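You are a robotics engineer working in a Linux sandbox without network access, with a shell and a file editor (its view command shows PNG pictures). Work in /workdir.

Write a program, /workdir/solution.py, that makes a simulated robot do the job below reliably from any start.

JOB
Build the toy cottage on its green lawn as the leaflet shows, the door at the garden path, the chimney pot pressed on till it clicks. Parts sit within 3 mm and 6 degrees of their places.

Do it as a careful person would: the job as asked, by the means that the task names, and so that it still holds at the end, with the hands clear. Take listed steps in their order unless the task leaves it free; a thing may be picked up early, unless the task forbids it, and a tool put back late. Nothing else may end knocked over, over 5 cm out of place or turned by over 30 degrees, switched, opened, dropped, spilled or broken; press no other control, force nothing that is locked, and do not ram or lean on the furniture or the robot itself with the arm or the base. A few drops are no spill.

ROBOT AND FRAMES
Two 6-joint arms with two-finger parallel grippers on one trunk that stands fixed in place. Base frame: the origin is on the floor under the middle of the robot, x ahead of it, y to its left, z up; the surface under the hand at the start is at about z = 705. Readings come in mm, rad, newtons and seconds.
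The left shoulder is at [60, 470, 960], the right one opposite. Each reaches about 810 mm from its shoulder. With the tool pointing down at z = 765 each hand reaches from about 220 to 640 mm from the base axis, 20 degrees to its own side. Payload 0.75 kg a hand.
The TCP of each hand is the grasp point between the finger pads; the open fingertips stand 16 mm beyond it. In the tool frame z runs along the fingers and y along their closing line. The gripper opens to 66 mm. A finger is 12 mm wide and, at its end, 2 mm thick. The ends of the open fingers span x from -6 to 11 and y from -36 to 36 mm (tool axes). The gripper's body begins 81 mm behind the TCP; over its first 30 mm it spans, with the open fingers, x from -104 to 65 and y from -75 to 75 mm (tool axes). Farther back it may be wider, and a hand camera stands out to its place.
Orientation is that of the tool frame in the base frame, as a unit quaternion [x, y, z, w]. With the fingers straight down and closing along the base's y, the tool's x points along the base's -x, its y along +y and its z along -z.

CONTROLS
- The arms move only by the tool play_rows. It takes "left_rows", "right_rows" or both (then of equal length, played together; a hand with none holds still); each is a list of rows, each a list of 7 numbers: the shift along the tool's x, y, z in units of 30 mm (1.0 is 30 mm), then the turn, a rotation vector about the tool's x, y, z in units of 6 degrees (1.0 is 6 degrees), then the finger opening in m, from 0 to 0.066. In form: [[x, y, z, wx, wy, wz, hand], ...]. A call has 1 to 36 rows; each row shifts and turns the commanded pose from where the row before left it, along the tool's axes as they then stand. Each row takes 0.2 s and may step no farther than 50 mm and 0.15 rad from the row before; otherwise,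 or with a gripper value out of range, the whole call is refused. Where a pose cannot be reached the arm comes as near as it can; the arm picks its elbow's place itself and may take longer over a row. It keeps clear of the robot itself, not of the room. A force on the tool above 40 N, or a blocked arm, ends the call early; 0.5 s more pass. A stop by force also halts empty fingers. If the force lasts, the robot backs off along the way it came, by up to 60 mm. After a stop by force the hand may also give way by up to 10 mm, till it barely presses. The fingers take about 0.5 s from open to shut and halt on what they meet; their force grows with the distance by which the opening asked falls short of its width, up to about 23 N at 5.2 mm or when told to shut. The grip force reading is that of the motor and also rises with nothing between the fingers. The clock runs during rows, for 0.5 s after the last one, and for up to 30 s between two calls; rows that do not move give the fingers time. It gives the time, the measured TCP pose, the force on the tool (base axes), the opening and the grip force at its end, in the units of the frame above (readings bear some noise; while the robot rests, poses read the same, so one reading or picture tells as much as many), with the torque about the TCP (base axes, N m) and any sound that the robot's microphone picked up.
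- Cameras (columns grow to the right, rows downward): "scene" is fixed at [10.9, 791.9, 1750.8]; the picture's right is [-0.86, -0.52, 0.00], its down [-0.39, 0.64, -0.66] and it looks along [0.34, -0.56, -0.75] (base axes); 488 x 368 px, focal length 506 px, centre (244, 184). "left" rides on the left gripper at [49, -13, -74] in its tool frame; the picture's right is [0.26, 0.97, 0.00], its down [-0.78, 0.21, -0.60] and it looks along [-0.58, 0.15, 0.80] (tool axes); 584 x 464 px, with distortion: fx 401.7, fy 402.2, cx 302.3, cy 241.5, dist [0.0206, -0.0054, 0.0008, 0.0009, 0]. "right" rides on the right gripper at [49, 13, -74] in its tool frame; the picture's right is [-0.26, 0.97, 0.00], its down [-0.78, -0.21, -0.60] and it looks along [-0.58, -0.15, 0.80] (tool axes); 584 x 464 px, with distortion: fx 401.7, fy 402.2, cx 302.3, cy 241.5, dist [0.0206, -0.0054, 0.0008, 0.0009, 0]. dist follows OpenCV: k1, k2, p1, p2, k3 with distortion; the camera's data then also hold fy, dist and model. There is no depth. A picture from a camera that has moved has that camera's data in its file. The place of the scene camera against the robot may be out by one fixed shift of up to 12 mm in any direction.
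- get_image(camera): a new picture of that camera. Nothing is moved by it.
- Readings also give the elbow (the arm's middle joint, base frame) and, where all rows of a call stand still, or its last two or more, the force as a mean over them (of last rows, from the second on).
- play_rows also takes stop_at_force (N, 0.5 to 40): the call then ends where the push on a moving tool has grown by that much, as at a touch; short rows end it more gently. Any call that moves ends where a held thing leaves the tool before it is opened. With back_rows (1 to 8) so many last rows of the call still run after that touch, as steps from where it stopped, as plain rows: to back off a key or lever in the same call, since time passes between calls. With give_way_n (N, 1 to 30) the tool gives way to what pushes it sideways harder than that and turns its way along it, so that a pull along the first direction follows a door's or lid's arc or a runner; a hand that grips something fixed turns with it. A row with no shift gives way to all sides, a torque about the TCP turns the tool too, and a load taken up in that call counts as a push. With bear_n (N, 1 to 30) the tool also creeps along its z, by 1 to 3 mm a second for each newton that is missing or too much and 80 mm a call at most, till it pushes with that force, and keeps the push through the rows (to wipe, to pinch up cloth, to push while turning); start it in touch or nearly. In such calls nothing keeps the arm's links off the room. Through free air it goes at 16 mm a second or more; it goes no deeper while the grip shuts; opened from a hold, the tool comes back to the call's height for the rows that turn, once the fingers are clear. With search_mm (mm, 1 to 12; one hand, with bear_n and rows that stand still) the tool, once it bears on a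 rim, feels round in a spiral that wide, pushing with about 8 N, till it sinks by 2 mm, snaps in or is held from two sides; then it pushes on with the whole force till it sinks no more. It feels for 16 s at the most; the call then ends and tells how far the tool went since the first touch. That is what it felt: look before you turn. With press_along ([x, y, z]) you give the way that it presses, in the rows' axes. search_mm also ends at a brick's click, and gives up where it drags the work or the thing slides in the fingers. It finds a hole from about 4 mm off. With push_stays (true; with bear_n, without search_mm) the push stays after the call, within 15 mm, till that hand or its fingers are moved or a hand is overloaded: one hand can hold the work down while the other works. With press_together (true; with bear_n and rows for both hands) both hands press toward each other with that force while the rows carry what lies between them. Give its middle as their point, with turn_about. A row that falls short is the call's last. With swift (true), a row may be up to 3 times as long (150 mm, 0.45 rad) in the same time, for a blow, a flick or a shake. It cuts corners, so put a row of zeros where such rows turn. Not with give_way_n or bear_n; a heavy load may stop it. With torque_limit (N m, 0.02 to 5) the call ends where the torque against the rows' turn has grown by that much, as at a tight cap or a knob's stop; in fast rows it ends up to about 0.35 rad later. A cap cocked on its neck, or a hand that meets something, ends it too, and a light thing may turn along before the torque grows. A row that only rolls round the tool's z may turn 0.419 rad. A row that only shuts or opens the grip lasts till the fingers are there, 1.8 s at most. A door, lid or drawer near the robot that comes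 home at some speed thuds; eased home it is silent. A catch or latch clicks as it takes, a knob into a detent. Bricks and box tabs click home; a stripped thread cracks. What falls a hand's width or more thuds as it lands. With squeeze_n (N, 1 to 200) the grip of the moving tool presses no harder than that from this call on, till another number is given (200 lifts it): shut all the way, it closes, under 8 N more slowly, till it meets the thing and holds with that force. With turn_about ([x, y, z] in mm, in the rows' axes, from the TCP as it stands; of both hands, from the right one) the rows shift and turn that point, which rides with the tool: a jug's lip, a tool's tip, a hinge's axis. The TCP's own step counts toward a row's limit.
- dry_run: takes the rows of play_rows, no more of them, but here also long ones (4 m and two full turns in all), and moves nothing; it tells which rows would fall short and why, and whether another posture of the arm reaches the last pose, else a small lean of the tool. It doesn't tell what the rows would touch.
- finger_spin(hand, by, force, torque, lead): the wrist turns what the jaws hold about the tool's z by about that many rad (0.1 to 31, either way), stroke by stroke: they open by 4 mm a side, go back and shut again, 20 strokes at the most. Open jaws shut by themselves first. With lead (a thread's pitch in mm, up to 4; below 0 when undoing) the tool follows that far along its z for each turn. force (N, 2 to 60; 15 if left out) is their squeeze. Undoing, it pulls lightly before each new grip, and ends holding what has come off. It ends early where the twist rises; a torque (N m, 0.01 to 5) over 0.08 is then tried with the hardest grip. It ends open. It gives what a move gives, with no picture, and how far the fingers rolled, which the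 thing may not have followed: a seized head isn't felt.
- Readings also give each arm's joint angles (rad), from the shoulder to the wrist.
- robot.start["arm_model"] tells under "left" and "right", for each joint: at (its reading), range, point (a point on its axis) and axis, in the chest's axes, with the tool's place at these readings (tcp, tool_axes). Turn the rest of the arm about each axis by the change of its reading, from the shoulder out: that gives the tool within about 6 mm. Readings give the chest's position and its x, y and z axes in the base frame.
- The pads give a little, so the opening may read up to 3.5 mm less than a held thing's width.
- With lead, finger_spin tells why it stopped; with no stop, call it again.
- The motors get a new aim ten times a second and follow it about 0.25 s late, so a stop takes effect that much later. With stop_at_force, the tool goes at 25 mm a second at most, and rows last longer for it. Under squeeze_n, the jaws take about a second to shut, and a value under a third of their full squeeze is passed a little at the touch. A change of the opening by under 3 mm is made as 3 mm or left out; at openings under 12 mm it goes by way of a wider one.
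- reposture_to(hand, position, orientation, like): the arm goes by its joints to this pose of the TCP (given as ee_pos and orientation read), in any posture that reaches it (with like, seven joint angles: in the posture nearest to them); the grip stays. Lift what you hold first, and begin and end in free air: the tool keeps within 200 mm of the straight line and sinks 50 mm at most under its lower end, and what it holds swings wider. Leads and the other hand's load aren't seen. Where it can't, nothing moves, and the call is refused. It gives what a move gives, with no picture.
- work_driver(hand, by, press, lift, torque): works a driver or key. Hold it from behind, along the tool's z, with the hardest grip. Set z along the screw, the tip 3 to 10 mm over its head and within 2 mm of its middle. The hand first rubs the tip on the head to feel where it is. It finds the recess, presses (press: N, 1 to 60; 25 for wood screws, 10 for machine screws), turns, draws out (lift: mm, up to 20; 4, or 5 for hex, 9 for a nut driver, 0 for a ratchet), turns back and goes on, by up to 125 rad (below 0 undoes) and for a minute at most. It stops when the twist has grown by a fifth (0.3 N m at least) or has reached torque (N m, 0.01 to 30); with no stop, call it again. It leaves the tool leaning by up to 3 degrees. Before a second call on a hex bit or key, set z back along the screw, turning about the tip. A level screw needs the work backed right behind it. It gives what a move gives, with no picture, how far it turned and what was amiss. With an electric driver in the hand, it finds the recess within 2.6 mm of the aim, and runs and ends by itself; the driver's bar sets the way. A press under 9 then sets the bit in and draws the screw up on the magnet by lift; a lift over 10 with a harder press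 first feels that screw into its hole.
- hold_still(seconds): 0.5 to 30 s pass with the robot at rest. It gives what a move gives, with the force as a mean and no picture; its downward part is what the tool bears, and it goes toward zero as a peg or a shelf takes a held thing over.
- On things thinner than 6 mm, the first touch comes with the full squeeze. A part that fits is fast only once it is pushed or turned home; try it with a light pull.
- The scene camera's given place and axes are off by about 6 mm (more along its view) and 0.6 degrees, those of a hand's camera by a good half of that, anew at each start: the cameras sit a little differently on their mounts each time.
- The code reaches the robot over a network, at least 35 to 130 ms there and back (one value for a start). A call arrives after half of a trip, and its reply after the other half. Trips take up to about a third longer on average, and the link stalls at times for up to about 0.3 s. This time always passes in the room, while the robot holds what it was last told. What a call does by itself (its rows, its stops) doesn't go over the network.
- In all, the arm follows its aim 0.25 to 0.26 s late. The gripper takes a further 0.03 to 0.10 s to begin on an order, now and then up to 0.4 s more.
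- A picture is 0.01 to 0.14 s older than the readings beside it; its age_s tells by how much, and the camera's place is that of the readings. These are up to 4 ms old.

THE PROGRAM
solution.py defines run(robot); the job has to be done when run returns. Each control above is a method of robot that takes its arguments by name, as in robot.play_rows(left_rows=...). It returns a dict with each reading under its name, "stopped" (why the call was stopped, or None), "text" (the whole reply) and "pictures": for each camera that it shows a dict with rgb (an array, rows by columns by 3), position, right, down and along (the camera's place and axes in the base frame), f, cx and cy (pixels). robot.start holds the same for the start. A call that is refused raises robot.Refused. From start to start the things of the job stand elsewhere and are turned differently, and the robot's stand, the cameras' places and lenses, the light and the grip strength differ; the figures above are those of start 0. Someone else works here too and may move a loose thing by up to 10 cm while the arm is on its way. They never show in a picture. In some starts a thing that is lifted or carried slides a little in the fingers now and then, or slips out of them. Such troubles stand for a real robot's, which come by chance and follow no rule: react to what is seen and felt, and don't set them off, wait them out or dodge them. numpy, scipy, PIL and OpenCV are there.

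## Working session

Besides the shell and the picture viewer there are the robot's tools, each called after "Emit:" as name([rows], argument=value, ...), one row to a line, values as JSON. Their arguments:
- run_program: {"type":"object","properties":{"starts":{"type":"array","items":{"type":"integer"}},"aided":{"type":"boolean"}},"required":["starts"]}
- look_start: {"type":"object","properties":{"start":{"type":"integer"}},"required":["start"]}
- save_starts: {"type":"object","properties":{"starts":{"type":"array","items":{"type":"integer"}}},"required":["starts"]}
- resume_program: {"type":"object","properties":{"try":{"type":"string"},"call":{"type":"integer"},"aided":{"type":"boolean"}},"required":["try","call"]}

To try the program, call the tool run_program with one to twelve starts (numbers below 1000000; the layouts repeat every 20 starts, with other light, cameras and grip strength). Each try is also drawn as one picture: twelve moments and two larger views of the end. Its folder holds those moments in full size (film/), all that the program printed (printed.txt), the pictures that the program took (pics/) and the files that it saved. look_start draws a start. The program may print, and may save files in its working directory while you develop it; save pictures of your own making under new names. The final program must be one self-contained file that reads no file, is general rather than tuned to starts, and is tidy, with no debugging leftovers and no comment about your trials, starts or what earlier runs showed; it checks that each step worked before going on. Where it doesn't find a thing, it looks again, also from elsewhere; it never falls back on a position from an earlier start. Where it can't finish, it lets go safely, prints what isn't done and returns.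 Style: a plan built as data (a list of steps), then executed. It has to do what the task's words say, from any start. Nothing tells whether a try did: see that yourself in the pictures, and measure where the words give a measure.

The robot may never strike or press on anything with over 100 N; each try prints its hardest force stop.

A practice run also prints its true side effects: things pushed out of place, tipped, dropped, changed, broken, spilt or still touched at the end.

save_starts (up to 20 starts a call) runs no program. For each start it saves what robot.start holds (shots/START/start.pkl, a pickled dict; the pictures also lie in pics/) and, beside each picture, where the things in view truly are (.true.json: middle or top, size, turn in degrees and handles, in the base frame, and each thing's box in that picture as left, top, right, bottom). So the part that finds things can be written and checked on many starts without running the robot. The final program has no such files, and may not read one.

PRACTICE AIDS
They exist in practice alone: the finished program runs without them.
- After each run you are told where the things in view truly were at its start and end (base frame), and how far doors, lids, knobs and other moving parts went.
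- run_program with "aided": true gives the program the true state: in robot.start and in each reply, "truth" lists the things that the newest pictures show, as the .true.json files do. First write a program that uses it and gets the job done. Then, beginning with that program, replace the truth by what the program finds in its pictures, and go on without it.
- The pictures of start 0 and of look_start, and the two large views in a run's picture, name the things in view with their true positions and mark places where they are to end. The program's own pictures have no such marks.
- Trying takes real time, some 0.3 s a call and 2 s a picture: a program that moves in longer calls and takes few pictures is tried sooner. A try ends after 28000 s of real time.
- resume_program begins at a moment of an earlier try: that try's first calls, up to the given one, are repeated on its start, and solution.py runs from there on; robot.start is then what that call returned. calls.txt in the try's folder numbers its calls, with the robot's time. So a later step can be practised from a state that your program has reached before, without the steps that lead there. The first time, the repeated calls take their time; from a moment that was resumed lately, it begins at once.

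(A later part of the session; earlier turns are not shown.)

```bash
cd /workdir && cat src/f_rig.py src/g_parts.py src/g_z_planner.py
```

```text
# ---------------------------------------------------------------- room to move

class Space:
    """The room that one arm has while everything else stands still."""

    ENOUGH, APART = 30.0, 22.0

    def __init__(self, rig, arm, without=(), opening=None):
        self.rig, self.arm, self.other = rig, arm, rig.other(arm)
        self.moving = arm.pieces(arm.opening if opening is None else opening)
        if arm.held and arm.held not in without:
            self.moving.append((arm.held.shape, arm.held.local, 0.0))
        self.still = [(body.shape, inverse(body.placed()), 0.0) for body in rig.world.bodies
                      if body.shape and body.root() not in rig.arms and body not in without]
        self.without, self.theirs, self.their_links = without, [], np.zeros((0, 3))
        if self.other not in without:
            self.mind(self.other.true_angles())

    def mind(self, angles):
        """Keeps clear of the other arm in this posture, too."""
        back = self.other.placed() @ inverse(self.other.chain.tool(angles))
        self.theirs += [(body.shape, inverse(body.placed()) @ back, self.APART) for body in self.rig.world.bodies
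                        if body.shape and body.root() is self.other and body not in self.without]
        self.their_links = np.vstack([self.their_links, self.other.chain.beads(angles)])

    def clearance(self, angles):
        """The least distance, beyond what is wanted in any case, from the arm in this posture to anything."""
        tool, links = self.arm.chain.tool(angles), self.arm.chain.beads(angles)
        least = min(self.ENOUGH, self.rig.bounds(links[2:]).min() - Chain.THICKNESS)
        for shape, back, spare in self.still + self.theirs:
            least = min(least, shape.distances(apply(back, links)).min() - Chain.THICKNESS - spare)
        if len(self.their_links):
            apart = np.linalg.norm(links[:, None] - self.their_links, axis=2).min()
            least = min(least, apart - 2 * Chain.THICKNESS - self.APART)
        for shape, local, own_spare in self.moving:
            placed = tool @ local
            least = min(least, self.rig.bounds(apply(placed, shape.points)).min() - 4.5 * own_spare)
            if len(self.their_links):
                least = min(least, shape.distances(apply(inverse(placed), self.their_links)).min() - Chain.THICKNESS - self.APART)
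            for other, back, spare in self.still + self.theirs:
                if least > 0:
                    spare += own_spare
                    least = other.distance(shape, back @ placed, least + spare) - spare
        return least

    def passable(self, first, last, margins):
        """Whether the joints can go evenly from one posture to the other, with the margins at its ends."""
        count = int(np.abs(last - first) @ (650, 650, 500, 300, 300, 120) / 30) + 2
        shares = np.arange(1, count) / count
        for share in shares[np.argsort(np.abs(shares - 0.5) % 0.25)]:
            needed = min(18.0, margins[0] + 6 * share * count - 6, margins[1] + 6 * (1 - share) * count - 6)
            if self.clearance(first + share * (last - first)) < needed:
                return False
        return True

    def route(self, first, last):
        """Postures by which the arm gets from the first to the last one."""
        chain = self.arm.chain
        ends = [(posture, self.clearance(posture)) for posture in (first, last)]
        if self.passable(first, last, (ends[0][1], ends[1][1])):
            return [last]
        trees = [[(posture, margin, [posture])] for posture, margin in ends]
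        for attempt in range(300):
            near, far = trees[attempt % 2], trees[1 - attempt % 2]
            start, margin, path = near[self.rig.world.random.integers(len(near))]
            tool = chain.tool(start)
            if attempt < 6:
                tool[:3, 3] += (40 + 25 * attempt) * (UP - 0.2 * unit(tool[:3, 3] - chain.shoulder))
                between = chain.nearest(tool, start)
            else:
                between = start + self.rig.world.random.random() * (far[0][0] - start) * self.rig.world.random.random(6)
                between += self.rig.world.random.normal((0, -0.15, -0.05, 0, 0, 0), (0.15, 0.2, 0.2, 0.3, 0.3, 0.3))
            if chain.slack(between) < 0.05 or self.clearance(between) < 18 \
                    or not self.passable(start, between, (margin, 18)):
                continue
            near.append((between, 18, path + [between]))
            for end, end_margin, rest in far[:1] + far[1:][-3:]:
                if self.passable(between, end, (18, end_margin)):
                    whole = path + [between] + rest[::-1]
                    return (whole[::-1] if attempt % 2 else whole)[1:]
        raise NoWay(f"the {self.arm.name} arm finds no free way")


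# ---------------------------------------------------------------- moving and looking

class Rig:
    """The robot: moves its arms against their friction, and keeps the world up to date."""

    def __init__(self, robot):
        self.robot, self.world = robot, World()
        self.left, self.right = self.arms = [Arm(self.world, side, robot.start) for side in ("left", "right")]
        self.back = 520.0
        self.heard = ""

    def other(self, arm):
        return self.right if arm is self.left else self.left

    def bounds(self, points):
        """How far points keep from the table, the robot's trunk and whatever stands behind the kit."""
        x, y, z = points.T
        behind = np.maximum(0.92 * (self.back - x) + 0.38 * (z - TABLE), z - TABLE - 290)
        return np.minimum.reduce([z - TABLE, behind, np.maximum(x - 125, z - 1010)])

    def call(self, arm, control, **arguments):
        """Uses a control that moves this arm."""
        reply = getattr(self.robot, control)(**arguments)
        for each in self.arms:
            each.read(reply)
        self.heard += str(reply.get("heard") or "")
        if reply["stopped"]:
            arm.aim = None
            raise Trouble(f"the {arm.name} arm was stopped: {reply['stopped']}")

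    def play(self, arm, aims, still, **options):
        """Sends the arm's command through these joint angles."""
        tools = [arm.chain.tool(aim) for aim in [arm.aim, *aims]]
        rows = []
        for first, last in zip(tools, tools[1:]):
            far, angle = gap(first, last)
            count = int(max(far / 45, angle / 0.14)) + 1
            stages = [blend(first, last, k / count) for k in range(count + 1)]
            rows += [to_twist(inverse(a) @ b) / np.repeat([30, 6 * DEG], 3) for a, b in zip(stages, stages[1:])]
        rows = [[*map(float, row), arm.asked / 1000] for row in rows + [np.zeros(6)] * still]
        arm.aim = aims[-1] if aims else arm.aim
        for first in range(0, len(rows), 36):
            self.call(arm, "play_rows", **{f"{arm.name}_rows": rows[first:first + 36]}, **options)

    def grip(self, arm, opening, newtons=200):
        arm.asked = float(opening)
        self.play(arm, [], 3, squeeze_n=newtons)

    def steer(self, arm, goals):
        """Leads the joints through these readings, making up for the lag that friction gives them."""
        start = last = arm.angles
        lag, aims = arm.aim - arm.angles, []
        arm.drift *= np.exp(-np.abs(goals[-1] - start).max() / 0.05)
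        for goal in goals:
            moving = np.abs(goal - last) > 3e-4
            needed = np.where(moving, np.where(goal > last, *arm.lags(goal)), lag)
            if np.abs(needed - lag).max() > 0.012:
                aims.append(last + needed)
            lag, last = needed, np.where(moving, goal, last)
            aims.append(last + lag)
        self.play(arm, aims, 1)
        arm.learn(start)

    def bear(self, arm, newtons):
        """Adds about so much to the force with which the tool pushes straight down."""
        levers = arm.chain.rates(arm.true_angles(), pose(arm.placed()[:3, 3]))[2]
        self.play(arm, [arm.aim - newtons * levers * arm.COMPLIANCE], 2)

    def go(self, arm, postures, opening=None):
        """Travels to the first posture, once the other hand is out of the way of them all."""
        other, opening = self.other(arm), arm.asked if opening is None else opening
        if opening < arm.asked:
            self.grip(arm, opening)
        with_it, without_it = Space(self, arm), Space(self, arm, [other])
        if not other.held and any(with_it.clearance(posture) < min(without_it.clearance(posture), 10) - 0.1
                                  for posture in postures):
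            self.park(other)
        try:
            self.travel(arm, postures[0])
        except NoWay:
            self.park(other)
            self.travel(arm, postures[0])
        if opening > arm.asked:
            self.grip(arm, opening)

    def park(self, arm):
        side = np.sign(arm.chain.shoulder[1])
        posture, _ = min(arm.postures(shift(340, 400 * side, 1010) @ DOWNWARD), key=lambda option: option[1])
        if np.abs(posture - arm.true_angles()).max() > 0.15:
            self.travel(arm, posture)

    def travel(self, arm, posture):
        """Takes the arm to a posture through free air."""
        for stage in Space(self, arm).route(arm.true_angles(), posture):
            self.swing(arm, stage)

    def swing(self, arm, posture, splits=2):
        """Moves the joints evenly to a posture. If the robot refuses that, it goes in halves, and at last by rows."""
        arm.drift[:] = 0
        reading = posture - arm.error_at(posture)
        try:
            self.command(arm, reading + np.where(reading > arm.angles, *arm.lags(reading)))
        except self.robot.Refused:
            if splits:
                for stage in ((arm.true_angles() + posture) / 2, posture):
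                    self.swing(arm, stage, splits - 1)
            else:
                note('by rows', arm.angles, reading)
                self.steer(arm, list(np.linspace(arm.angles, reading, int(np.abs(reading - arm.angles).max() / 0.05) + 2)[1:]))
                note('by rows, missed', arm.angles - reading)
                if np.abs(arm.angles - reading).max() > 0.1:
                    arm.aim = None
                    raise NoWay(f"the {arm.name} arm can't get there") from None

    def command(self, arm, aim):
        """Sets the arm's command to these joint angles, whatever it was."""
        tool, like = arm.chain.tool(aim), np.zeros(7)
        like[Chain.JOINTS] = aim * arm.chain.signs
        self.call(arm, "reposture_to", hand=arm.name, position=tool[:3, 3].tolist(), like=like.tolist(),
                  orientation=Rotation.from_matrix(tool[:3, :3]).as_quat().tolist())
        arm.aim = aim

    def relax(self, arm):
        """Takes all push out of the command of an arm that was stopped or is caught."""
        arm.drift[:] = 0
        self.command(arm, arm.angles + arm.lags(arm.angles).mean(0))

    def glide(self, arm, target, about=np.eye(4), step=8.0):
        """Moves a frame on the tool straight to the target."""
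        posture = arm.true_angles()
        start = arm.chain.tool(posture) @ about
        far, angle = gap(start, target)
        count = int(max(far, 150 * angle) / step) + 1
        goals = []
        for k in range(1, count + 1):
            posture = arm.chain.nearest(blend(start, target, k / count) @ inverse(about), posture)
            goals.append(posture - arm.error_at(posture))
        self.steer(arm, goals)

    def nudge(self, arm, target, about, loose):
        """One small move toward the target. The wrist, which moves by jerks, is used only where it is needed."""
        frame = arm.placed() @ about
        rates = arm.chain.rates(arm.true_angles(), frame) / loose[:, None]
        miss = to_twist(inverse(frame) @ target) / loose
        used = np.ones(6, bool)
        for _ in range(3):
            change = np.zeros(6)
            change[used] = np.linalg.solve(rates[:, used].T @ rates[:, used] + np.eye(used.sum()) / 0.04 ** 2,
                                           rates[:, used].T @ miss)
            used &= np.abs(change) > np.array([0.4, 0.6, 0.9, 4, 3.5, 5]) * 1e-3
        self.steer(arm, [arm.angles + change * used])

    def hone(self, arm, target, about, loose, tries=6):
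        """Nudges till a frame on the tool is at the target, within these bounds along its own axes."""
        for attempt in range(tries + 1):
            if (np.abs(to_twist(inverse(arm.placed() @ about) @ target)) < loose).all():
                return True
            if attempt < tries:
                self.nudge(arm, target, about, loose)
        return False

    def creep(self, arm, first, last, about, loose):
        """Leads a frame on the tool from one pose to another in short moves, each of which corrects the one before."""
        far, angle = gap(first, last)
        count = int(max(far, 100 * angle) / 2.3) + 1
        for k in range(1, count + 1):
            self.nudge(arm, blend(first, last, k / count), about, loose)

    def shoot(self, arm):
        arm.expose(self.robot.get_image(camera=arm.name)["pictures"][arm.name])
        return arm.picture

    def vantage(self, arm, bodies, focus, loose, space=None, known=0.0, distances=(185, 250)):
        """A free posture from which the arm's camera tells best how the bodies lie at the focus, or None."""
        space, options = space or Space(self, arm, opening=66), []
        to_tool = spin(x=-0.06) @ inverse(arm.camera.local)
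        for azimuth, tilt, roll, distance in itertools.product(range(0, 360, 24), (15, 32, 46, 57, 67), range(0, 360, 36),
                                                               distances):
            axes = about_z(azimuth * DEG) @ about_y(np.pi - tilt * DEG) @ about_z(roll * DEG)
            tool = pose(focus[:3, 3] - distance * axes[:, 2], axes) @ to_tool
            options += [(cost + 0.15 * np.abs(posture - arm.angles).sum(), (azimuth, tilt, distance), posture)
                        for posture, cost in arm.postures(tool)]
        best, tried = (np.inf, None), set()
        for cost, place, posture in sorted(options, key=lambda option: option[0]):
            if cost > best[0] or len(tried) > 60:
                break
            if place not in tried and space.clearance(posture) >= 19:
                tried.add(place)
                with arm.imagined(posture):
                    information = known + self.world.insight(arm.picture, arm.camera, bodies, focus)
                left = np.linalg.inv(information * np.outer(loose, loose) + np.eye(6) / 25)
                best = min(best, (cost + 1.5 * np.log(1 + 3 * np.einsum("kii", left).sum()), posture),
                           key=lambda option: option[0])
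        return best[1]


# ---------------------------------------------------------------- the things of the job

Grasp = namedtuple("Grasp", "tool cost")
NOWHERE = shift(z=-1000)


def grasp(point, way, tilt, depth, cost=0.0):
    """The tool on a part: over the point, turned and leaning by these degrees, the fingertips that far beyond it."""
    tool = shift(*point) @ spin(z=way * DEG) @ DOWNWARD @ spin(y=tilt * DEG) @ shift(-4.2, 0, depth - 16)
    return Grasp(tool, cost + (tilt / 40) ** 2 * (1.0 if tilt > 0 else 1.3))


class Thing(Body):
    """Something to be found: by its colour, in one of the ways that it can rest on the table or a tray."""

    def __init__(self, world, name, shape, colour, rests, unsure=3.0):
        """A rest is a pose over the table and how often it repeats in a turn; its height is unsure by so much."""
        super().__init__(world, name, None, NOWHERE, np.zeros(6), shape)
        self.colour, self.rests, self.unsure = colour, rests, unsure

    def middle(self):
        return apply(self.placed(), self.shape.middle)

    def known(self):
        return self.middle()[2] > TABLE / 2

    def family(self):
        """The thing and all that rides on it."""
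        return [self] + [member for body in self.world.bodies if body.parent is self for member in body.family()]

    def figure(self):
        """The shape that the thing shows, with all that rides on it."""
        back = inverse(self.placed())
        return Shape([Solid(apply(back @ member.placed(), solid.points), solid.colour)
                      for member in self.family() for solid in member.shape.solids if solid.weight])

    def look_alikes(self, placed):
        """The poses in which the thing would look much as in this one: end for end, if it is small."""
        middle = pose(apply(placed, self.shape.middle))
        return [middle @ spin(z=np.pi) @ inverse(middle) @ placed] if self.shape.radius < 30 and abs(placed[2, 2]) < 0.5 else []

    def upright(self):
        """A frame on the thing, at its middle, with the axes of the base."""
        return inverse(self.placed()) @ pose(self.middle())


class Part(Thing):
    """A piece of the cottage, with the ways to hold it and the turns that leave it the same."""

    def __init__(self, world, name, shape, colour, rests, width, grasps, turns, entry, hover):
        """The fingers span the width. The part is carried to the hover height over its seat; lowered from there,
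        it first meets something at the entry height."""
        super().__init__(world, name, shape, colour, [(shift(z=TRAY_FLOOR / 2) @ rest, n) for rest, n in rests])
        self.width, self.grasps, self.entry, self.hover = width, grasps, entry, hover
        self.twins = [spin(z=2 * np.pi * k / turns) for k in range(turns)]


def make_post(world):
    grasps = [grasp((0, 0, height), 0, tilt, 8, cost) for height, cost in ((85, 0.0), (90, 0.4), (55, 0.5), (42, 0.8))
              for tilt in range(-56, 81, 8)]
    rests = [(np.eye(4), 4), (shift(z=10) @ spin(y=90 * DEG), 2)]
    return Part(world, "post", post_shape(), "brown", rests, 20.0, grasps, 4, SOCKET_DEPTH, POST_HEIGHT + 12)


def make_panel(world, length, colour):
    grasps = [grasp((along, 0, 67), 0, tilt, 7, abs(along) / 40) for tilt in range(-56, 65, 8)
              for along in (-24, -16, -8, 0, 8, 16, 24)]
    rests = [(np.eye(4), 2), (shift(z=2.5) @ spin(x=90 * DEG), 1)]
    return Part(world, f"{colour} panel", panel_shape(length, colour), colour, rests, 5.0, grasps, 2,
                POST_HEIGHT - SOCKET_DEPTH, POST_HEIGHT + 9)


def make_roof(world):
    grasps = [grasp((0, 0, height), way, tilt, 6, cost) for way, height, cost in ((0, 62, 0.0), (90, 66, 0.4))
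              for tilt in range(-56, 57, 8)]
    return Part(world, "roof", roof_shape(), "red", [(np.eye(4), 2)], 27.7, grasps, 2, 8.0, 35.0)


def make_pot(world):
    grasps = [Grasp(grasp((0, 0, 12), 0, tilt, 5).tool, 0.3 * (tilt < 0)) for tilt in range(-90, 91, 10)]
    rests = [(np.eye(4), 24), (shift(z=8.9) @ spin(y=87 * DEG), 1), (shift(z=24) @ spin(y=np.pi), 24)]
    return Part(world, "pot", pot_shape(), "orange", rests, 17.8, grasps, 24, 8.7, 35.0)


# ---------------------------------------------------------------- choosing how to carry a part

Hold = namedtuple("Hold", "cost arm tool postures")
Relay = namedtuple("Relay", "cost giver meeting taker")
LIFT = 50.0


def cheapest(options):
    return min(filter(None, options), key=lambda option: option.cost, default=None)


class Planner:
    """Chooses the hands and the grasps that get a part to its seat. A hold's tool is a pose on the part."""

    RELAY_COST = 3.5

    def __init__(self, rig, part, seat):
        self.rig, self.part, self.seat = rig, part, seat
        self.rooms = {}

    def holds(self, arm, placed, tool, height):
        """The ways to come straight down from that height with this grasp, whatever may be in the way."""
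        result = []
        for twin in self.part.twins:
            for bottom, bottom_cost in arm.postures(placed @ twin @ tool):
                result += [Hold((bottom_cost + top_cost) / 2, arm, twin @ tool, np.linspace(top, bottom, 3))
                           for top, top_cost in arm.postures(shift(z=height) @ placed @ twin @ tool)
                           if np.abs(top - bottom).max() < 1.0]
        return result

    def pickups(self, arm, grasp):
        return [hold._replace(cost=0.6 * hold.cost + 0.3 * grasp.cost)
                for hold in self.holds(arm, self.part.placed(), grasp.tool, LIFT)]

    def deliveries(self, arm, grasp):
        return [hold._replace(cost=hold.cost + 0.7 * grasp.cost)
                for hold in self.holds(arm, self.seat, grasp.tool, self.part.hover)]

    def roomy(self, hold):
        """The hold, at a higher cost if the hand has little room; None if it has none."""
        key = hold.postures.tobytes()
        if key not in self.rooms:
            space = Space(self.rig, hold.arm, [self.rig.other(hold.arm), self.part], self.part.width + 12)
            self.rooms[key] = space.clearance(hold.postures[2])
            if self.rooms[key] > 0.5:
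                self.rooms[key] = min(self.rooms[key], *map(space.clearance, hold.postures[:2]))
        room = self.rooms[key]
        return hold._replace(cost=hold.cost + max(0.0, 1 - room / 4)) if room > 0.5 else None

    def delivery(self, arm):
        """The best way to the seat with the part as the arm holds it."""
        return cheapest(self.roomy(hold._replace(cost=hold.cost + 0.05 * np.abs(hold.postures[0] - arm.angles).sum()))
                        for hold in self.deliveries(arm, Grasp(inverse(self.part.local), 0.0)))

    def pickup(self):
        """The best hold by which to take the part, to be seated by the same hand or else by the other one."""
        pairs, takes = [], []
        for arm, grasp in itertools.product(self.rig.arms, self.part.grasps):
            pickups = self.pickups(arm, grasp)
            takes += pickups
            pairs += [(take.cost + put.cost + 0.05 * np.abs(put.postures[0] - take.postures[0]).sum(), take, put)
                      for put in (self.deliveries(arm, grasp) if pickups else ()) for take in pickups]
        best = Hold(np.inf, None, None, None)
        for cost, take, put in sorted(pairs, key=lambda pair: pair[0]):
            if cost < best.cost and self.roomy(take) and self.roomy(put):
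                cost += self.roomy(take).cost - take.cost + self.roomy(put).cost - put.cost
                best = cheapest([best, take._replace(cost=cost)])
        if best.cost > self.RELAY_COST:
            relay = self.relay(takes, 7.0)
            if relay:
                best = cheapest([best, relay.giver._replace(cost=relay.cost + self.RELAY_COST - 2)])
        if best.arm is None:
            raise Trouble(f"no hand reaches both the {self.part.name} and its place")
        return best

    def relay(self, takes, margin):
        """The best way to hand the part over, from one of these holds. Its taker's postures lead to the meeting."""
        puts = {arm: [put for grasp in self.part.grasps for put in self.deliveries(arm, grasp)]
                for arm in {self.rig.other(take.arm) for take in takes}}
        pairs = [(take.cost + put.cost, take, put, twin @ put.tool) for take in takes
                 for put in puts[self.rig.other(take.arm)] for twin in self.part.twins
                 if take.tool[:3, 2] @ twin[:3, :3] @ put.tool[:3, 2] < 0.45]
        relays = []
        for cost, take, put, tool in sorted(pairs, key=lambda pair: pair[0]):
            if len(relays) < 6 and self.side_by_side(take, tool, margin) and self.roomy(put) \
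                    and (take.arm.held or self.roomy(take)):
                relay = self.meeting(take, tool)
                relays.append(relay and relay._replace(cost=cost + relay.cost))
        return cheapest(relays)

    def side_by_side(self, take, tool, margin):
        """Whether the other hand has room on the part at this tool pose."""
        pieces, between = take.arm.pieces(self.part.width + 12), inverse(take.tool) @ tool
        return np.linalg.norm(between[:3, 3]) > 12 and all(
            one.distance(other, inverse(local) @ between @ other_local, 30) > margin + spare + other_spare
            for (one, local, spare), (other, other_local, other_spare) in itertools.product(pieces[::-1], repeat=2))

    def meeting(self, take, tool):
        """The best place for two hands to hold the part at once, between the shoulders."""
        giver, taker = take.arm, self.rig.other(take.arm)
        along = unit(take.tool[:3, 2] + tool[:3, 2])
        across = unit(tool[:3, 2] - take.tool[:3, 2]) * np.sign(giver.chain.shoulder[1])
        middle = pose((take.tool[:3, 3] + tool[:3, 3]) / 2, np.column_stack([np.cross(across, along), across, along]))
        relays = []
        for x, y, roll, pitch in itertools.product((320, 380), (-50, 0, 50), (-20, 0, 20), (0, 20, 40)):
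            placed = shift(x, y, 960) @ spin(x=roll * DEG) @ DOWNWARD @ spin(y=-pitch * DEG) @ inverse(middle)
            relays += [Relay((giver_cost + taker_cost) / 2, take, giver_posture, Hold(0.0, taker, tool, [taker_posture]))
                       for giver_posture, giver_cost in giver.postures(placed @ take.tool)
                       for taker_posture, taker_cost in taker.postures(placed @ tool @ shift(z=-LIFT))]
        return cheapest(relays)
```

```bash
cd /workdir && cat src/h_job.py
```

```text
# ---------------------------------------------------------------- finding things

class Lost(Trouble):
    """A thing is not where it was believed to be."""

    def __init__(self, thing):
        super().__init__(f"the {thing.name} is not where it was")
        self.thing = thing


class Scout:
    """Knows the things of the job, and finds and checks them with the hands' cameras."""

    def __init__(self, rig):
        self.rig, self.world = rig, rig.world
        world = rig.world
        self.lawn = Thing(world, "lawn", lawn_shape(), "green", [(shift(z=22), 1)], 0.3)
        self.rack = Thing(world, "rack", rack_shape(), "yellow", [(np.eye(4), 1)], 0.3)
        self.posts = [make_post(world) for _ in POST_SLOTS]
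        self.panels = [make_panel(world, *kind) for kind in ((69, "white"), (99, "yellow"), (99, "blue"), (69, "white"))]
        self.roof, self.pot = make_roof(world), make_pot(world)
        self.parts = [*self.posts, *self.panels, self.roof, self.pot]
        for post, slot in zip(self.posts, POST_SLOTS):
            post.put(self.rack, slot, spreads(0.6, 0.2, 0.4, 1.5))
        for panel, slot in zip(self.panels, PANEL_SLOTS):
            panel.put(self.rack, slot, spreads(0.8, 0.2, 1.5, 0.7))
        for arm in rig.arms:
            world.match(arm.picture, arm.camera, arm.fingers)

    def look(self, arm, without=()):
        """Matches the things in a new picture of the arm's camera. What doesn't fit is left out."""
        picture, before = self.rig.shoot(arm), self.world.snapshot()
        things = [thing for thing in (self.lawn, *self.parts) if thing.known() and thing not in without]
        matches = self.world.match(picture, arm.camera, things + arm.fingers, without)
        fitting = [body for body, match in matches.items() if match.count < 8 or match.share > 0.35]
        if len(fitting) < len(matches):
            self.world.restore(before)
            matches.update(self.world.match(picture, arm.camera, fitting, without))
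        return matches

    def confirm(self, arm, thing, play=None, about=np.eye(4)):
        """Looks, and tells whether the thing may be at its place or else is seen within this play of it."""
        family = thing.family()
        match = overall(self.look(arm), family)
        if match.share < 0.6 and play is not None:
            before = self.world.snapshot()
            thing.loosen(play, about)
            wider = overall(self.world.match(arm.picture, arm.camera, family), family)
            if wider.count > 8 and wider.share > max(0.55, match.share + 0.2):
                return True
            self.world.restore(before)
        return match.count < (8 if thing in self.parts else 25) or match.share > 0.35

    def allow_for_pushes(self):
        """Work on the cottage shifts the lawn a little, and its parts within their play."""
        self.lawn.loosen(spreads(0.4, 0.0, 0.0, 0.2))
        for part in self.lawn.family()[1:]:
            part.loosen(spreads(0.2, 0.1, 0.4, 0.3))

    def overlook(self, point, distances):
        """Brings a free hand's camera over the point, as near as it may, and gives that arm."""
        rig, options = self.rig, []
        for arm in [arm for arm in rig.arms if not arm.held]:
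            for (rank, distance), lean, roll in itertools.product(enumerate(distances), (0, 15, 30), range(0, 360, 20)):
                away = point - arm.chain.shoulder
                axes = about_z(np.arctan2(away[1], away[0])) @ about_y(np.pi - lean * DEG) @ about_z(roll * DEG)
                options += [(cost + rank + lean / 30 + np.linalg.norm(away) / 200 + 0.1 * np.abs(posture - arm.angles).sum(),
                             arm, posture) for posture, cost
                            in arm.postures(pose(point - distance * axes[:, 2], axes) @ inverse(arm.camera.local))]
        free = (option for option in sorted(options, key=lambda option: option[0])
                if Space(rig, option[1], [rig.other(option[1])], 66).clearance(option[2]) > 19)
        for _, arm, posture in itertools.islice(free, 3):
            with suppress(NoWay):
                rig.go(arm, [posture], 66)
                return arm
        raise NoWay("no hand gets a view")

    def spot(self, thing, arm):
        """Searches a new picture for the thing, and puts it where it fits best. Tells whether it has."""
        rig, world, family = self.rig, self.world, thing.family()
        self.look(arm, family)
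        search, figure = Search(world, arm.picture, arm.camera, family), thing.figure()
        finds = [find for rest, turns in thing.rests
                 for find in search.places(figure, thing.colour, shift(z=TABLE) @ rest, turns,
                                           lambda seed: seed[0] < rig.back)]
        finds = sorted([find for find in finds if find.score > 0.18], key=lambda find: -find.score)
        before, best, tried = world.snapshot(), (1.5, None), []
        for find in [find for find in finds if find.score > 0.65 * finds[0].score]:
            for placed in [find.placed] + thing.look_alikes(find.placed):
                if any(gap(placed, old)[0] < 5 and gap(placed, old)[1] < 0.3 for old in tried):
                    continue
                tried.append(placed)
                thing.put(None, placed, np.zeros(6))
                about = thing.upright()
                thing.loosen(spreads(40, thing.unsure, thing.unsure / 2, 30), about)
                thing.tie(arm.camera, about, placed @ about, spreads(2 + 0.02 * figure.radius, 100, 50, 5))
                match = overall(world.match(arm.picture, arm.camera, family + arm.fingers), family)
                note('   spot',thing.name,'%.2f'%find.score,np.round(thing.middle()),np.round(thing.placed()[:3,2],2),int(yaw_of(thing.placed())/DEG),'%.2f/%d'%match)
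                best = max(best, (match.count * (match.share - 0.5), world.snapshot()), key=lambda option: option[0])
                world.restore(before)
        world.restore(best[1] or before)
        return best[1] is not None

    def find(self, thing, hint, within=np.inf):
        """Looks for the thing from high up, first around the hint, and then from close by."""
        hint, before = np.r_[hint[:2], TABLE], (thing.parent, thing.local)
        lookouts = [point for point in box((300, 450), range(-480, 481, 160), (TABLE,))
                    if np.linalg.norm(point - hint) < within]
        for point in [hint] + sorted(lookouts, key=lambda point: np.linalg.norm(point - hint)):
            with suppress(NoWay):
                if not self.spot(thing, self.overlook(point, (420, 470))):
                    continue
                arm = self.overlook(thing.middle(), 125 + 1.3 * thing.shape.radius + np.array([0, 45, 100, 170]))
                if self.spot(thing, arm) or self.confirm(arm, thing):
                    if thing is self.rack:
                        self.rig.back = thing.middle()[0] + 150
                    return arm
            thing.put(*before, spreads(2, 1, 1, 2))
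        raise Trouble(f"the {thing.name} is nowhere to be seen")

    def find_again(self, thing):
        """Finds a thing that has moved, either with what it stands on or by itself."""
        hint = thing.middle()
        if thing.parent:
            with suppress(Trouble):
                base = thing.root()
                if self.confirm(self.find(base, base.middle(), 200), thing, spreads(3, 2, 3, 6), thing.upright()):
                    return
        self.find(thing, hint)

    def inspect(self):
        """Looks over the finished cottage, and makes sure that all that shows of it is in its place."""
        matches = self.look(self.overlook(self.roof.middle(), (260, 320, 380)))
        amiss = [part.name for part in self.parts if matches[part].count > 15 and matches[part].share < 0.35]
        if amiss:
            raise Trouble(f"not seen in place: {', '.join(amiss)}")


# ---------------------------------------------------------------- the work

class Builder:
    """Takes parts and puts them in their seats, looking before and after each move."""

    ATTEMPTS = 7
    SLIDE = np.array([1.5, 0.05, 2.0, 0.1 * DEG, 2.5 * DEG, 0.1 * DEG])

    def __init__(self, scout):
        self.scout, self.rig, self.world = scout, scout.rig, scout.world

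    def approach(self, part, hold, backed, opening):
        """Brings a hand to the part. The function gives the tool's pose at a distance before its goal."""
        rig, arm = self.rig, hold.arm
        rig.go(arm, hold.postures, opening)
        for distance, loose in ((25, spreads(1.2, 2.0, 1.0, 1.0)), (0, spreads(0.7, 0.8, 0.8, 0.8))):
            if not self.scout.confirm(arm, part, spreads(4, 2, 3, 6), part.upright()):
                raise Lost(part)
            target = backed(part.placed() @ hold.tool, distance)
            rig.glide(arm, target)
            rig.hone(arm, target, np.eye(4), loose, 3)

    def close_on(self, part, hold, backed):
        """Shuts the fingers on the part."""
        arm = hold.arm
        self.approach(part, hold, backed, part.width + 12)
        self.rig.grip(arm, 0)
        note('gripped', arm.opening, tw(to_twist(inverse(part.placed() @ hold.tool) @ arm.placed())))
        if abs(arm.opening - part.width + 1) > 2.5:
            raise Lost(part)
        part.put(arm, inverse(hold.tool), np.array([1, 0.3, 1, 0.5 * DEG, 1.5 * DEG, 0.5 * DEG]), hold.tool)
        arm.held = part

    def check_hold(self, arm):
        """Sees how the part lies in the fingers now."""
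        part = arm.held
        if arm.opening < part.width / 2:
            raise Lost(part)
        part.loosen(self.SLIDE, inverse(part.local))
        self.scout.confirm(arm, part, 5 * self.SLIDE, inverse(part.local))

    def watch(self, arm):
        """Looks at the held part and the cottage with both cameras."""
        self.check_hold(arm)
        if not self.scout.confirm(self.rig.other(arm), self.scout.lawn, spreads(3, 0.1, 0.05, 2)):
            raise Lost(self.scout.lawn)

    def let_go(self, arm, backed):
        """Opens the fingers and draws them back."""
        part, arm.held = arm.held, None
        self.rig.grip(arm, part.width + 10)
        self.rig.glide(arm, backed(arm.placed(), 45))

    def fetch(self, part, seat):
        """Gets the part into a hand that can put it in the seat, and gives that delivery."""
        rig = self.rig
        if part.parent not in rig.arms:
            hold = Planner(rig, part, seat()).pickup()
            note('pickup', hold.arm.name, '%.1f' % hold.cost, tw(to_twist(hold.tool)))
            self.close_on(part, hold, above)
            rig.glide(hold.arm, above(hold.arm.placed(), LIFT))
            self.check_hold(hold.arm)
        for _ in range(3):
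            arm, planner = part.parent, Planner(rig, part, seat())
            put = planner.delivery(arm)
            relay = None if put and put.cost < 2.5 else planner.relay([Hold(0.0, arm, inverse(part.local), None)], 3.0)
            if put and (not relay or put.cost < relay.cost + 1):
                return put
            if not relay:
                break
            note('relay', '%.1f' % relay.cost, tw(to_twist(relay.taker.tool)))
            rig.go(arm, [relay.meeting])
            self.check_hold(arm)
            self.close_on(part, relay.taker, behind)
            self.let_go(arm, behind)
            self.check_hold(part.parent)
        raise Trouble(f"no hand gets the {part.name} to its place")

    def post_watch(self, put, base, seat):
        """Sets the free hand where it sees best how the other one brings the part to the seat."""
        rig, arm, watcher, part = self.rig, put.arm, self.rig.other(put.arm), put.arm.held
        space, focus = Space(rig, watcher, opening=66), above(seat, part.entry)
        for posture in put.postures:
            space.mind(posture)
        with arm.imagined(arm.chain.nearest(above(focus, 5) @ inverse(part.local), put.postures[1])):
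            known = self.world.insight(arm.picture, arm.camera, [part, base], focus)
            posture = rig.vantage(watcher, [part, base], focus, spreads(0.4, 1.2, 0.5, 0.6), space, known)
        note('vantage', posture)
        if posture is not None:
            with suppress(NoWay):
                rig.travel(watcher, posture)
                rig.grip(watcher, 66)

    def align(self, arm, target, about, loose):
        """Brings a frame on the held part to where the target function says, as both cameras see it."""
        part = arm.held
        self.rig.glide(arm, above(target(), 8), part.local @ about)
        for attempt in range(5):
            self.watch(arm)
            miss = np.abs(to_twist(inverse(part.placed() @ about) @ target()))
            note('align', attempt, tw(miss))
            if np.linalg.norm(miss[:3]) > 4:
                self.rig.glide(arm, above(target(), 1.5), part.local @ about)
            self.rig.hone(arm, target(), part.local @ about, loose, 4)
            if attempt and (miss < 3 * loose).all():
                return
        raise Trouble(f"the {part.name} can't be lined up")

    def ease(self, arm, stages, about, loose):
        """Leads a frame on the held part through these poses, and makes sure that nothing holds it up."""
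        for first, last in zip(stages, stages[1:]):
            self.rig.creep(arm, first, last, arm.held.local @ about, loose)
            note('ease', tw(to_twist(inverse(last) @ arm.held.placed() @ about)), arm.force)
            if (arm.held.placed() @ about - last)[2, 3] > 3.5:
                raise Trouble(f"the {arm.held.name} is caught")

    def lower(self, arm, target):
        """Lowers the held part along its guides."""
        for _ in range(2):
            self.rig.glide(arm, target, arm.held.local, 6.0)
            note('lower', tw(to_twist(inverse(target) @ arm.held.placed())), arm.force)
            if (arm.held.placed() - target)[2, 3] < 5.0:
                return
        raise Trouble(f"the {arm.held.name} is stuck")

    def check_entry(self, arm, seat, height, aside):
        """Makes sure that the held part has gone in: it is no higher over the seat and no farther aside than this."""
        self.watch(arm)
        miss = to_twist(inverse(seat()) @ arm.held.placed())
        note('entered', tw(miss))
        if miss[2] > height or np.linalg.norm(miss[:2]) > aside:
            raise Trouble(f"the {arm.held.name} has not gone in")

    def plant(self, arm, seat):
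        """Lowers a post into its socket in a soft grip, which lets the socket's bevel lead it."""
        entry = arm.held.entry
        self.align(arm, lambda: above(seat(), entry + 3), np.eye(4), spreads(0.6, 1.5, 0.6, 0.7))
        self.rig.grip(arm, 0, 2.5)
        self.ease(arm, [above(seat(), entry + 2), above(seat(), entry - 7)], np.eye(4), spreads(0.4, 1.2, 0.7, 0.7))
        self.check_entry(arm, seat, entry - 3.5, 6)
        self.lower(arm, above(seat(), -1))

    def slide_in(self, arm, seat):
        """Leads a panel into the grooves, one lower corner before the other, and down."""
        panel = arm.held
        half = panel.shape.high[0]

        def gate():
            tops = apply(inverse(seat()), self.post_tops())
            one, other = (tops[np.linalg.norm(tops[:, :2] - (way * half, 0), axis=1).argmin()] for way in (1, -1))
            return seat() @ shift(*(one + other) / 2) @ spin(z=(one - other)[1] / (one - other)[0])

        def corner(way, inward, height, rise):
            return gate() @ shift(way * (half - inward), 0, height) @ spin(y=way * rise / (2 * half))

        way = max((1, -1), key=lambda way: arm.chain.stretch(
            corner(way, 2, 3, 7) @ shift(-way * half) @ inverse(panel.local)))
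        about, loose = shift(way * half), np.array([0.8, 0.4, 1.2, 0.8 * DEG, 0.7 * DEG, 0.4 * DEG])
        self.align(arm, lambda: corner(way, 2, 3, 7), about, 1.3 * loose)
        stages = ((2, 2, 7), (2, -4.5, 7), (-1, -4.5, 7), (-1, -6, 1.5), (0, -10, 0))
        self.ease(arm, [corner(way, *stage) for stage in stages], about, loose)
        self.check_entry(arm, seat, panel.entry - 6, 5)
        for height in (55, 30, 10, -1):
            self.lower(arm, above(seat(), height))

    def post_tops(self):
        return np.array([apply(post.placed(), (0, 0, POST_HEIGHT)) for post in self.scout.posts])

    def sink(self, arm, seat):
        """Lowers the roof straight onto the posts, however they lean."""
        entry = arm.held.entry

        def over(height):
            tops = apply(inverse(seat()), self.post_tops())[:, :2]
            holes = np.sign(tops) * SOCKET
            yaw = (holes[:, 0] * tops[:, 1] - holes[:, 1] * tops[:, 0]).sum() / (holes ** 2).sum()
            return seat() @ shift(*tops.mean(0), height) @ spin(z=yaw)

        self.align(arm, lambda: over(entry + 3.5), np.eye(4), spreads(0.6, 1.5, 0.6, 0.5))
        self.ease(arm, [over(entry + 2.5), over(entry - 4), over(0)], np.eye(4), spreads(0.4, 1.2, 0.6, 0.4))
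        self.check_entry(arm, seat, entry - 3.5, 4)

    def cap(self, arm, seat):
        """Sets the pot on the chimney's peg, and pushes it on as far as the fingers hold it."""
        rig, pot = self.rig, arm.held
        loose = spreads(0.3, 1.0, 1.2, 8)
        self.align(arm, lambda: above(seat(), pot.entry + 2.5), np.eye(4), 1.3 * loose)
        rig.heard = ""
        self.ease(arm, [above(seat(), pot.entry + 1.5), above(seat(), pot.entry - 4.5)], np.eye(4), loose)
        self.check_entry(arm, seat, pot.entry - 2, 3)
        self.ease(arm, [above(seat(), pot.entry - 4.5), seat()], np.eye(4), loose)
        self.press(arm, 2.0)

    def press(self, arm, give):
        """Pushes down ever harder, till the pot clicks or the tool has sunk by so much, and then eases off."""
        rig, eased, height = self.rig, arm.aim, arm.placed()[2, 3]
        for _ in range(20):
            if "snap" in rig.heard or arm.force[2] > 33 or arm.placed()[2, 3] < height - give:
                break
            rig.bear(arm, 3)
            note('bear', arm.placed()[2, 3] - height, arm.force, rig.heard)
        rig.play(arm, [eased], 1)

    def press_home(self):
        """Presses the pot on with shut fingertips, unless it has clicked already."""
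        rig, pot = self.rig, self.scout.pot
        touches = [grasp((0, 0, pot.shape.high[2] + 1.5 + abs(tilt) / 12), 0, tilt, 0) for tilt in range(-48, 49, 12)]
        for _ in range(3):
            if "snap" in rig.heard:
                return
            with suppress(Trouble):
                planner = Planner(rig, pot, pot.placed())
                hold = cheapest(planner.roomy(hold) for arm in rig.arms for touch in touches
                                for hold in planner.deliveries(arm, touch))
                if hold:
                    self.approach(pot, hold, above, 0)
                    self.press(hold.arm, 8.0)
            for arm in rig.arms:
                self.withdraw(arm)
        if "snap" not in rig.heard:
            raise Trouble("the pot has not clicked")

    def attempt(self, part, base, local, insert):
        """Takes the part from wherever it is, puts it in its seat, which lies so on the base, and checks it."""
        rig, scout = self.rig, self.scout
        put = self.fetch(part, lambda: base.placed() @ local)
        arm, watcher = put.arm, rig.other(put.arm)
        local = local @ put.tool @ part.local
        note('put', arm.name, '%.1f' % put.cost, tw(to_twist(put.tool)))

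        def seat():
            return base.placed() @ local

        rig.go(arm, put.postures)
        self.post_watch(put, base, seat())
        self.watch(arm)
        insert(arm, seat)
        part.put(base, local, spreads(0.6, 2.0, 0.7, 1.2))
        self.let_go(arm, above)
        scout.allow_for_pushes()
        seen = [scout.confirm(each, part, spreads(3, 8, 4, 4)) for each in (watcher, arm)]
        miss = to_twist(inverse(local) @ part.local)
        note('SEATED', part.name, seen, tw(miss), tw(part.doubt(base)))
        if not any(seen):
            raise Lost(part)
        if np.linalg.norm(np.r_[miss[:2], max(miss[2], 0)]) > 2.4 or np.linalg.norm(miss[3:5]) > 4 * DEG:
            raise Trouble(f"the {part.name} is not in its seat")
        part.tie(base, np.eye(4), seat(), spreads(0.5, 0.2, 0.8, 1.5))

    def withdraw(self, arm):
        """Gets a hand clear after trouble: it lifts what it holds, or else opens and backs away."""
        rig, part = self.rig, arm.held
        if arm.aim is None:
            rig.relax(arm)
        if part:
            rig.grip(arm, 0)
            if arm.opening < part.width / 2:
                arm.held = None
                part.put(None, NOWHERE @ part.placed(), np.zeros(6))
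            else:
                part.loosen(2 * self.SLIDE, inverse(part.local))
        elif arm.asked == 0:
            rig.grip(arm, min(arm.opening + 12, 66))
        space = Space(rig, arm)
        for _ in range(5):
            if space.clearance(arm.true_angles()) > 10:
                break
            ways = [backed(arm.placed(), 30) for backed in ((above,) if arm.held else (above, behind))]
            rig.glide(arm, max(ways, key=lambda tool: space.clearance(arm.chain.nearest(tool, arm.true_angles()))))

    def fit(self, part, base, seats, insert):
        """Puts the part in the farthest free seat. After trouble it finds what has moved, and tries again."""
        free = [seat for seat in seats if all(gap(seat, other.local)[0] > 10 for other in base.family()[1:])]
        local = max(free, key=lambda seat: np.linalg.norm((base.placed() @ seat)[:3, 3] - part.middle()))
        trouble = None
        for _ in range(self.ATTEMPTS):
            try:
                if trouble:
                    self.recover(part, trouble)
                return self.attempt(part, base, local, insert)
            except Trouble as new:
                print(f"{part.name}: {new}")
                note('TROUBLE', new)
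                trouble = new
        raise trouble

    def recover(self, part, trouble):
        for arm in sorted(self.rig.arms, key=lambda arm: arm.held is not None):
            self.withdraw(arm)
        self.scout.allow_for_pushes()
        if isinstance(trouble, Lost) and trouble.thing.root() not in self.rig.arms:
            self.scout.find_again(trouble.thing)
        if not part.known():
            self.scout.find(part, part.middle())

    def put_aside(self, arm):
        """Stands the held part on a free spot of the table."""
        rig, part = self.rig, arm.held
        still = Space(rig, arm).still
        spots = box(rig.back - np.arange(60, 250, 30), range(-450, 451, 30), (TABLE + TRAY_FLOOR,))
        for spot in map(pose, sorted(spots, key=lambda spot: np.linalg.norm(spot - part.middle()))):
            free = all(shape.distance(part.shape, back @ above(spot, 3), 3) > 2 for shape, back, _ in still)
            put = free and Planner(rig, part, spot).delivery(arm)
            if put:
                rig.go(arm, put.postures)
                rig.glide(arm, above(spot, -TRAY_FLOOR / 2) @ put.tool)
                break
        part.hang_on(None)
        self.let_go(arm, above)

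    def stand_down(self):
        """Leaves both hands empty and clear of the work."""
        for arm in self.rig.arms:
            with suppress(Trouble):
                self.withdraw(arm)
                if arm.held:
                    self.put_aside(arm)
        for arm in self.rig.arms:
            with suppress(Trouble):
                self.rig.park(arm)


def overall(matches, bodies):
    """How well these bodies fit, taken together."""
    count = sum(matches[body].count for body in bodies if body in matches)
    return Match(sum(np.prod(matches[body]) for body in bodies if body in matches) / max(count, 1e-6), count)


def above(frame, height):
    return shift(z=height) @ frame


def behind(tool, distance):
    return tool @ shift(z=-distance)
```

```bash
cd /workdir && cat src/i_plan.py tracing.py aid.py tr.sh; cat t22.py t53.py t54.py
```

```text
# ---------------------------------------------------------------- the plan

Step = namedtuple("Step", "words action arguments")


def make_plan(scout, builder):
    """The steps of the leaflet. The lawn's y points away from the garden path."""
    lawn, roof, pot = scout.lawn, scout.roof, scout.pot
    one_side, door, back, other_side = scout.panels
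    sockets = [shift(*SOCKET * corner, -SOCKET_DEPTH) for corner in CORNERS]
    sides = [shift(way * SOCKET[0]) @ spin(z=np.pi / 2) for way in (1, -1)]
    left, ahead, right = ((400, y) for y in (320, 0, -320))
    return [
        Step("find the rack", scout.find, (scout.rack, left)),
        Step("find the roof", scout.find, (roof, right)),
        Step("find the lawn", scout.find, (lawn, ahead)),
        *[Step(f"stand post {number} in a socket", builder.fit, (post, lawn, sockets, builder.plant))
          for number, post in enumerate(scout.posts, 1)],
        Step("slide in the back wall", builder.fit, (back, lawn, [shift(y=SOCKET[1])], builder.slide_in)),
        Step("slide in one side wall", builder.fit, (one_side, lawn, sides, builder.slide_in)),
        Step("slide in the other side wall", builder.fit, (other_side, lawn, sides, builder.slide_in)),
        Step("slide in the door at the path", builder.fit, (door, lawn, [shift(y=-SOCKET[1])], builder.slide_in)),
        Step("set the roof on", builder.fit, (roof, lawn, [shift(z=PANEL_HEIGHT)], builder.sink)),
        Step("find the chimney pot", scout.find, (pot, right)),
        Step("set the pot on the chimney", builder.fit, (pot, roof, [shift(z=CHIMNEY_HEIGHT)], builder.cap)),
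        Step("press the pot on till it clicks", builder.press_home, ()),
        Step("check the cottage", scout.inspect, ()),
    ]


def run(robot):
    scout = Scout(Rig(robot))
    builder = Builder(scout)
    plan = make_plan(scout, builder)
    for number, step in enumerate(plan):
        note('=====', step.words)
        try:
            step.action(*step.arguments)
        except (Trouble, robot.Refused) as trouble:
            print(f"Gave up: {trouble}.")
            print("Not done:", "; ".join(left.words for left in plan[number:]))
            note('GAVE UP', trouble)
            break
    else:
        print("The cottage is built.")
    builder.stand_down()
# ---- development tracing
TR={'raw':[],'n':0,'steer':[],'calls':0,'truth':None,'log':open('trace.txt','w'),'t0':time.process_time()}
def say(*a): print(*a,file=TR['log'],flush=True)
note=say
def tw(t): return np.r_[t[:3],t[3:]/DEG]
_match=World.match
def match(self,picture,camera,bodies,*a,**k):
    before=[b.placed() for b in bodies]; self.debug=None
    r=_match(self,picture,camera,bodies,*a,**k); TR['n']+=1
    txt=' '.join('%s %.2f/%d'%(b.name,m.share,m.count) for b,m in r.items() if m.count>2)
    say('  match d%03d call %d'%(TR['n'],TR['calls']),camera.parent.name,txt)
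    if self.debug and not TR.get('quiet'): cv2.imwrite('d%03d.jpg'%TR['n'],draw(picture,self,'%d %s'%(TR['n'],txt)),[1,90])
    return r
World.match=match
class Spy:
    def __init__(s,robot,rig): s.r=robot; s.rig=rig; s.Refused=robot.Refused; s.start=robot.start
    def __getattr__(s,control):
        def f(**k):
            try: r=getattr(s.r,control)(**k)
            except Exception as e: say('  REFUSED',control,str(e)[:100],k.get('hand'),np.round(k.get('position',0)),np.array(k.get('like',0))); raise
            if control=='get_image': return r
            TR['calls']+=1; TR['raw'].append((control,k,{a:b for a,b in r.items() if a not in ('pictures','truth','text')},[(a.aim,a.chain.own(r[a.name+'_joint angles'])) for a in s.rig.arms]))
            extra=[l for l in r['text'].split('\n') if l.strip() and 'joints allow' not in l and not l.startswith(('head pan','left_','right_','clock','chest','truth','left joints','right joints'))]
            if r['stopped'] or extra: say('  call',TR['calls'],control,'stopped',r['stopped'],str(extra)[:400])
            return r
        return f
_init=Rig.__init__
def init(self,robot): _init(self,robot); self.robot=Spy(robot,self)
Rig.__init__=init
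_shoot=Rig.shoot
def shoot(self,arm):
    TR['calls']+=1; p=_shoot(self,arm); TR['raw'].append(('shoot',arm.name,p.given,[(a.aim,a.angles) for a in self.arms])); return p
Rig.shoot=shoot
_steer=Rig.steer
def steer(self,arm,goals,*a,**k):
    a0,aim0=arm.angles,arm.aim; r=_steer(self,arm,goals,*a,**k); TR['steer'].append((arm.name,a0,aim0,goals[-1],arm.aim,arm.angles,arm.load,len(goals),arm.force)); return r
Rig.steer=steer
def truth(robot,name):
    return [t for t in robot.start['truth'] if name in t['name']]
def true_pose(t,dz=0): return pose((t['centre'][0],t['centre'][1],t['foot_top_z'][0]+dz),about_z(t['yaw']*DEG))
def finish(): pickle.dump(TR['raw'],open('raw.pkl','wb')); pickle.dump(TR['steer'],open('steer.pkl','wb')); say('cpu',time.process_time()-TR['t0'])
def aid_setup(robot,pot=True):
    job=Scout(Rig(robot)); rig=job.rig; sp=spreads(1,.3,.3,1)
    job.lawn.put(None,true_pose(truth(robot,'lawn')[0],22),sp)
    tr=max(truth(robot,'tray'),key=lambda t:t['centre'][1]); job.rack.put(None,true_pose(tr),sp)
    job.roof.put(None,true_pose(truth(robot,'roof')[0]),sp)
    rig.back=job.rack.local[0,3]+150
    for t in truth(robot,'pot'):
        job.pot.put(None,pose(t['centre'],about_z(t['yaw']*DEG)@about_y(t['tilt']*DEG))@shift(z=-12),spreads(1,1,2,2))
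    return job
#!/bin/bash
for d in /workdir/runs/$1*; do echo "#### $d"; grep -v '^  match\|^  File\|^    \|^   spot' $d/trace.txt | cut -c1-${2:-170}; done
from fake import *
exec(open('aid.py').read())
def tilt(T): return np.degrees(np.arccos(-T[2,2]))
for n in map(int,sys.argv[1:]):
    job=aid_setup(Fake(n)); t0=time.time(); out=[]
    L=job.lawn; S=job.rig.left.chain.shoulder
    seats=sorted([shift(55*x,40*y,-16) for x,y in CORNERS],key=lambda s:-np.linalg.norm((L.placed()@s)[:3,3]-S))
    steps=[(p,L,s) for p,s in zip(job.posts,seats)]+[(job.panels[2],L,shift(0,40,0)),(job.panels[0],L,shift(55,0,0)@spin(z=np.pi/2)),(job.panels[3],L,shift(-55,0,0)@spin(z=np.pi/2)),(job.panels[1],L,shift(0,-40,0)),(job.roof,L,shift(z=75)),(job.pot,job.roof,shift(z=73.3))]
    for p,b,s in steps:
        try:
            pl=Planner(job.rig,p,b.placed()@s); c=pl.pickup(); t='%s%3d/%.1f'%(c.arm.name[0],tilt(c.tool),c.cost)
            p.put(c.arm,inverse(c.tool),np.zeros(6)); c.arm.held=p
            d=pl.delivery(c.arm)
            if not d or d.cost>2.5:
                r=pl.relay([Hold(0,c.arm,c.tool,None)],3); t+='>%d/%.1f(%s)'%(tilt(r.taker.tool),r.cost,d and '%.1f'%d.cost) if r else '>none(%s)'%(d and '%.1f'%d.cost)
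            c.arm.held=None
            out.append(t)
        except Trouble: out.append('  --    ')
        p.put(b,s,np.zeros(6))
    print('%2d'%n,' '.join(out),'%.1fs'%(time.time()-t0),flush=True)
from fake import *
exec(open('aid.py').read())
def tilt(T): return np.degrees(np.arccos(-T[2,2]))
for seed in range(int(sys.argv[1]),int(sys.argv[2])):
    n=seed%20; r=np.random.default_rng(seed)
    job=aid_setup(Fake(n)); t0=time.time(); out=[]; b=Builder(job)
    for t,yaw in ((job.lawn,180),(job.rack,5),(job.roof,180),(job.pot,180)):
        m=pose(t.middle()); t.local=shift(*r.uniform(-12,12,2))@m@spin(z=r.uniform(-yaw,yaw)*DEG)@inverse(m)@t.local
    bad=False
    for st in make_plan(job,b):
        if st.action!=b.fit: continue
        p,base,seats,_=st.arguments
        if not p.known(): continue
        free=[seat for seat in seats if all(gap(seat, other.local)[0] > 10 for other in base.family()[1:])]
        s=max(free, key=lambda seat: np.linalg.norm((base.placed() @ seat)[:3, 3] - p.middle()))
        try:
            pl=Planner(job.rig,p,base.placed()@s); c=pl.pickup(); t='%s%3d/%.1f'%(c.arm.name[0],tilt(c.tool),c.cost)
            p.put(c.arm,inverse(c.tool),np.zeros(6)); c.arm.held=p
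            d=pl.delivery(c.arm)
            if not d or d.cost>2.5:
                q=pl.relay([Hold(0,c.arm,c.tool,None)],3); t+='>%d/%.1f(%s)'%(tilt(q.taker.tool),q.cost,d and '%.1f'%d.cost) if q else '>none(%s)'%(d and '%.1f'%d.cost)
                bad|=not q and not d
            c.arm.held=None
            out.append(t)
        except Trouble: out.append('  --    '); bad=True
        p.put(base,s,np.zeros(6))
    print('BAD' if bad else 'ok ','%3d'%seed,np.round(job.lawn.middle()[:2]),int(yaw_of(job.lawn.local)/DEG),' '.join(out),'%.1fs'%(time.time()-t0),flush=True)
from fake import *
exec(open('aid.py').read())
job=aid_setup(Fake(13)); L=job.lawn; rig=job.rig
for p,(x,y) in zip(job.posts,CORNERS): p.put(L,shift(55*x,40*y,-16),np.zeros(6))
p=job.panels[1]; seat=L.placed()@shift(y=-40)
tool=from_twist(np.r_[-17.11,0.11,70.52,np.radians([-169.3,0.05,-60.66])])
for h in (0,2,4,6):
    post=min(rig.left.postures(above(seat,h)@tool),key=lambda o:o[1])[0]
    print(h,[round(Space(rig,rig.left,[rig.right,p],o).clearance(post),1) for o in (4,17)])
```

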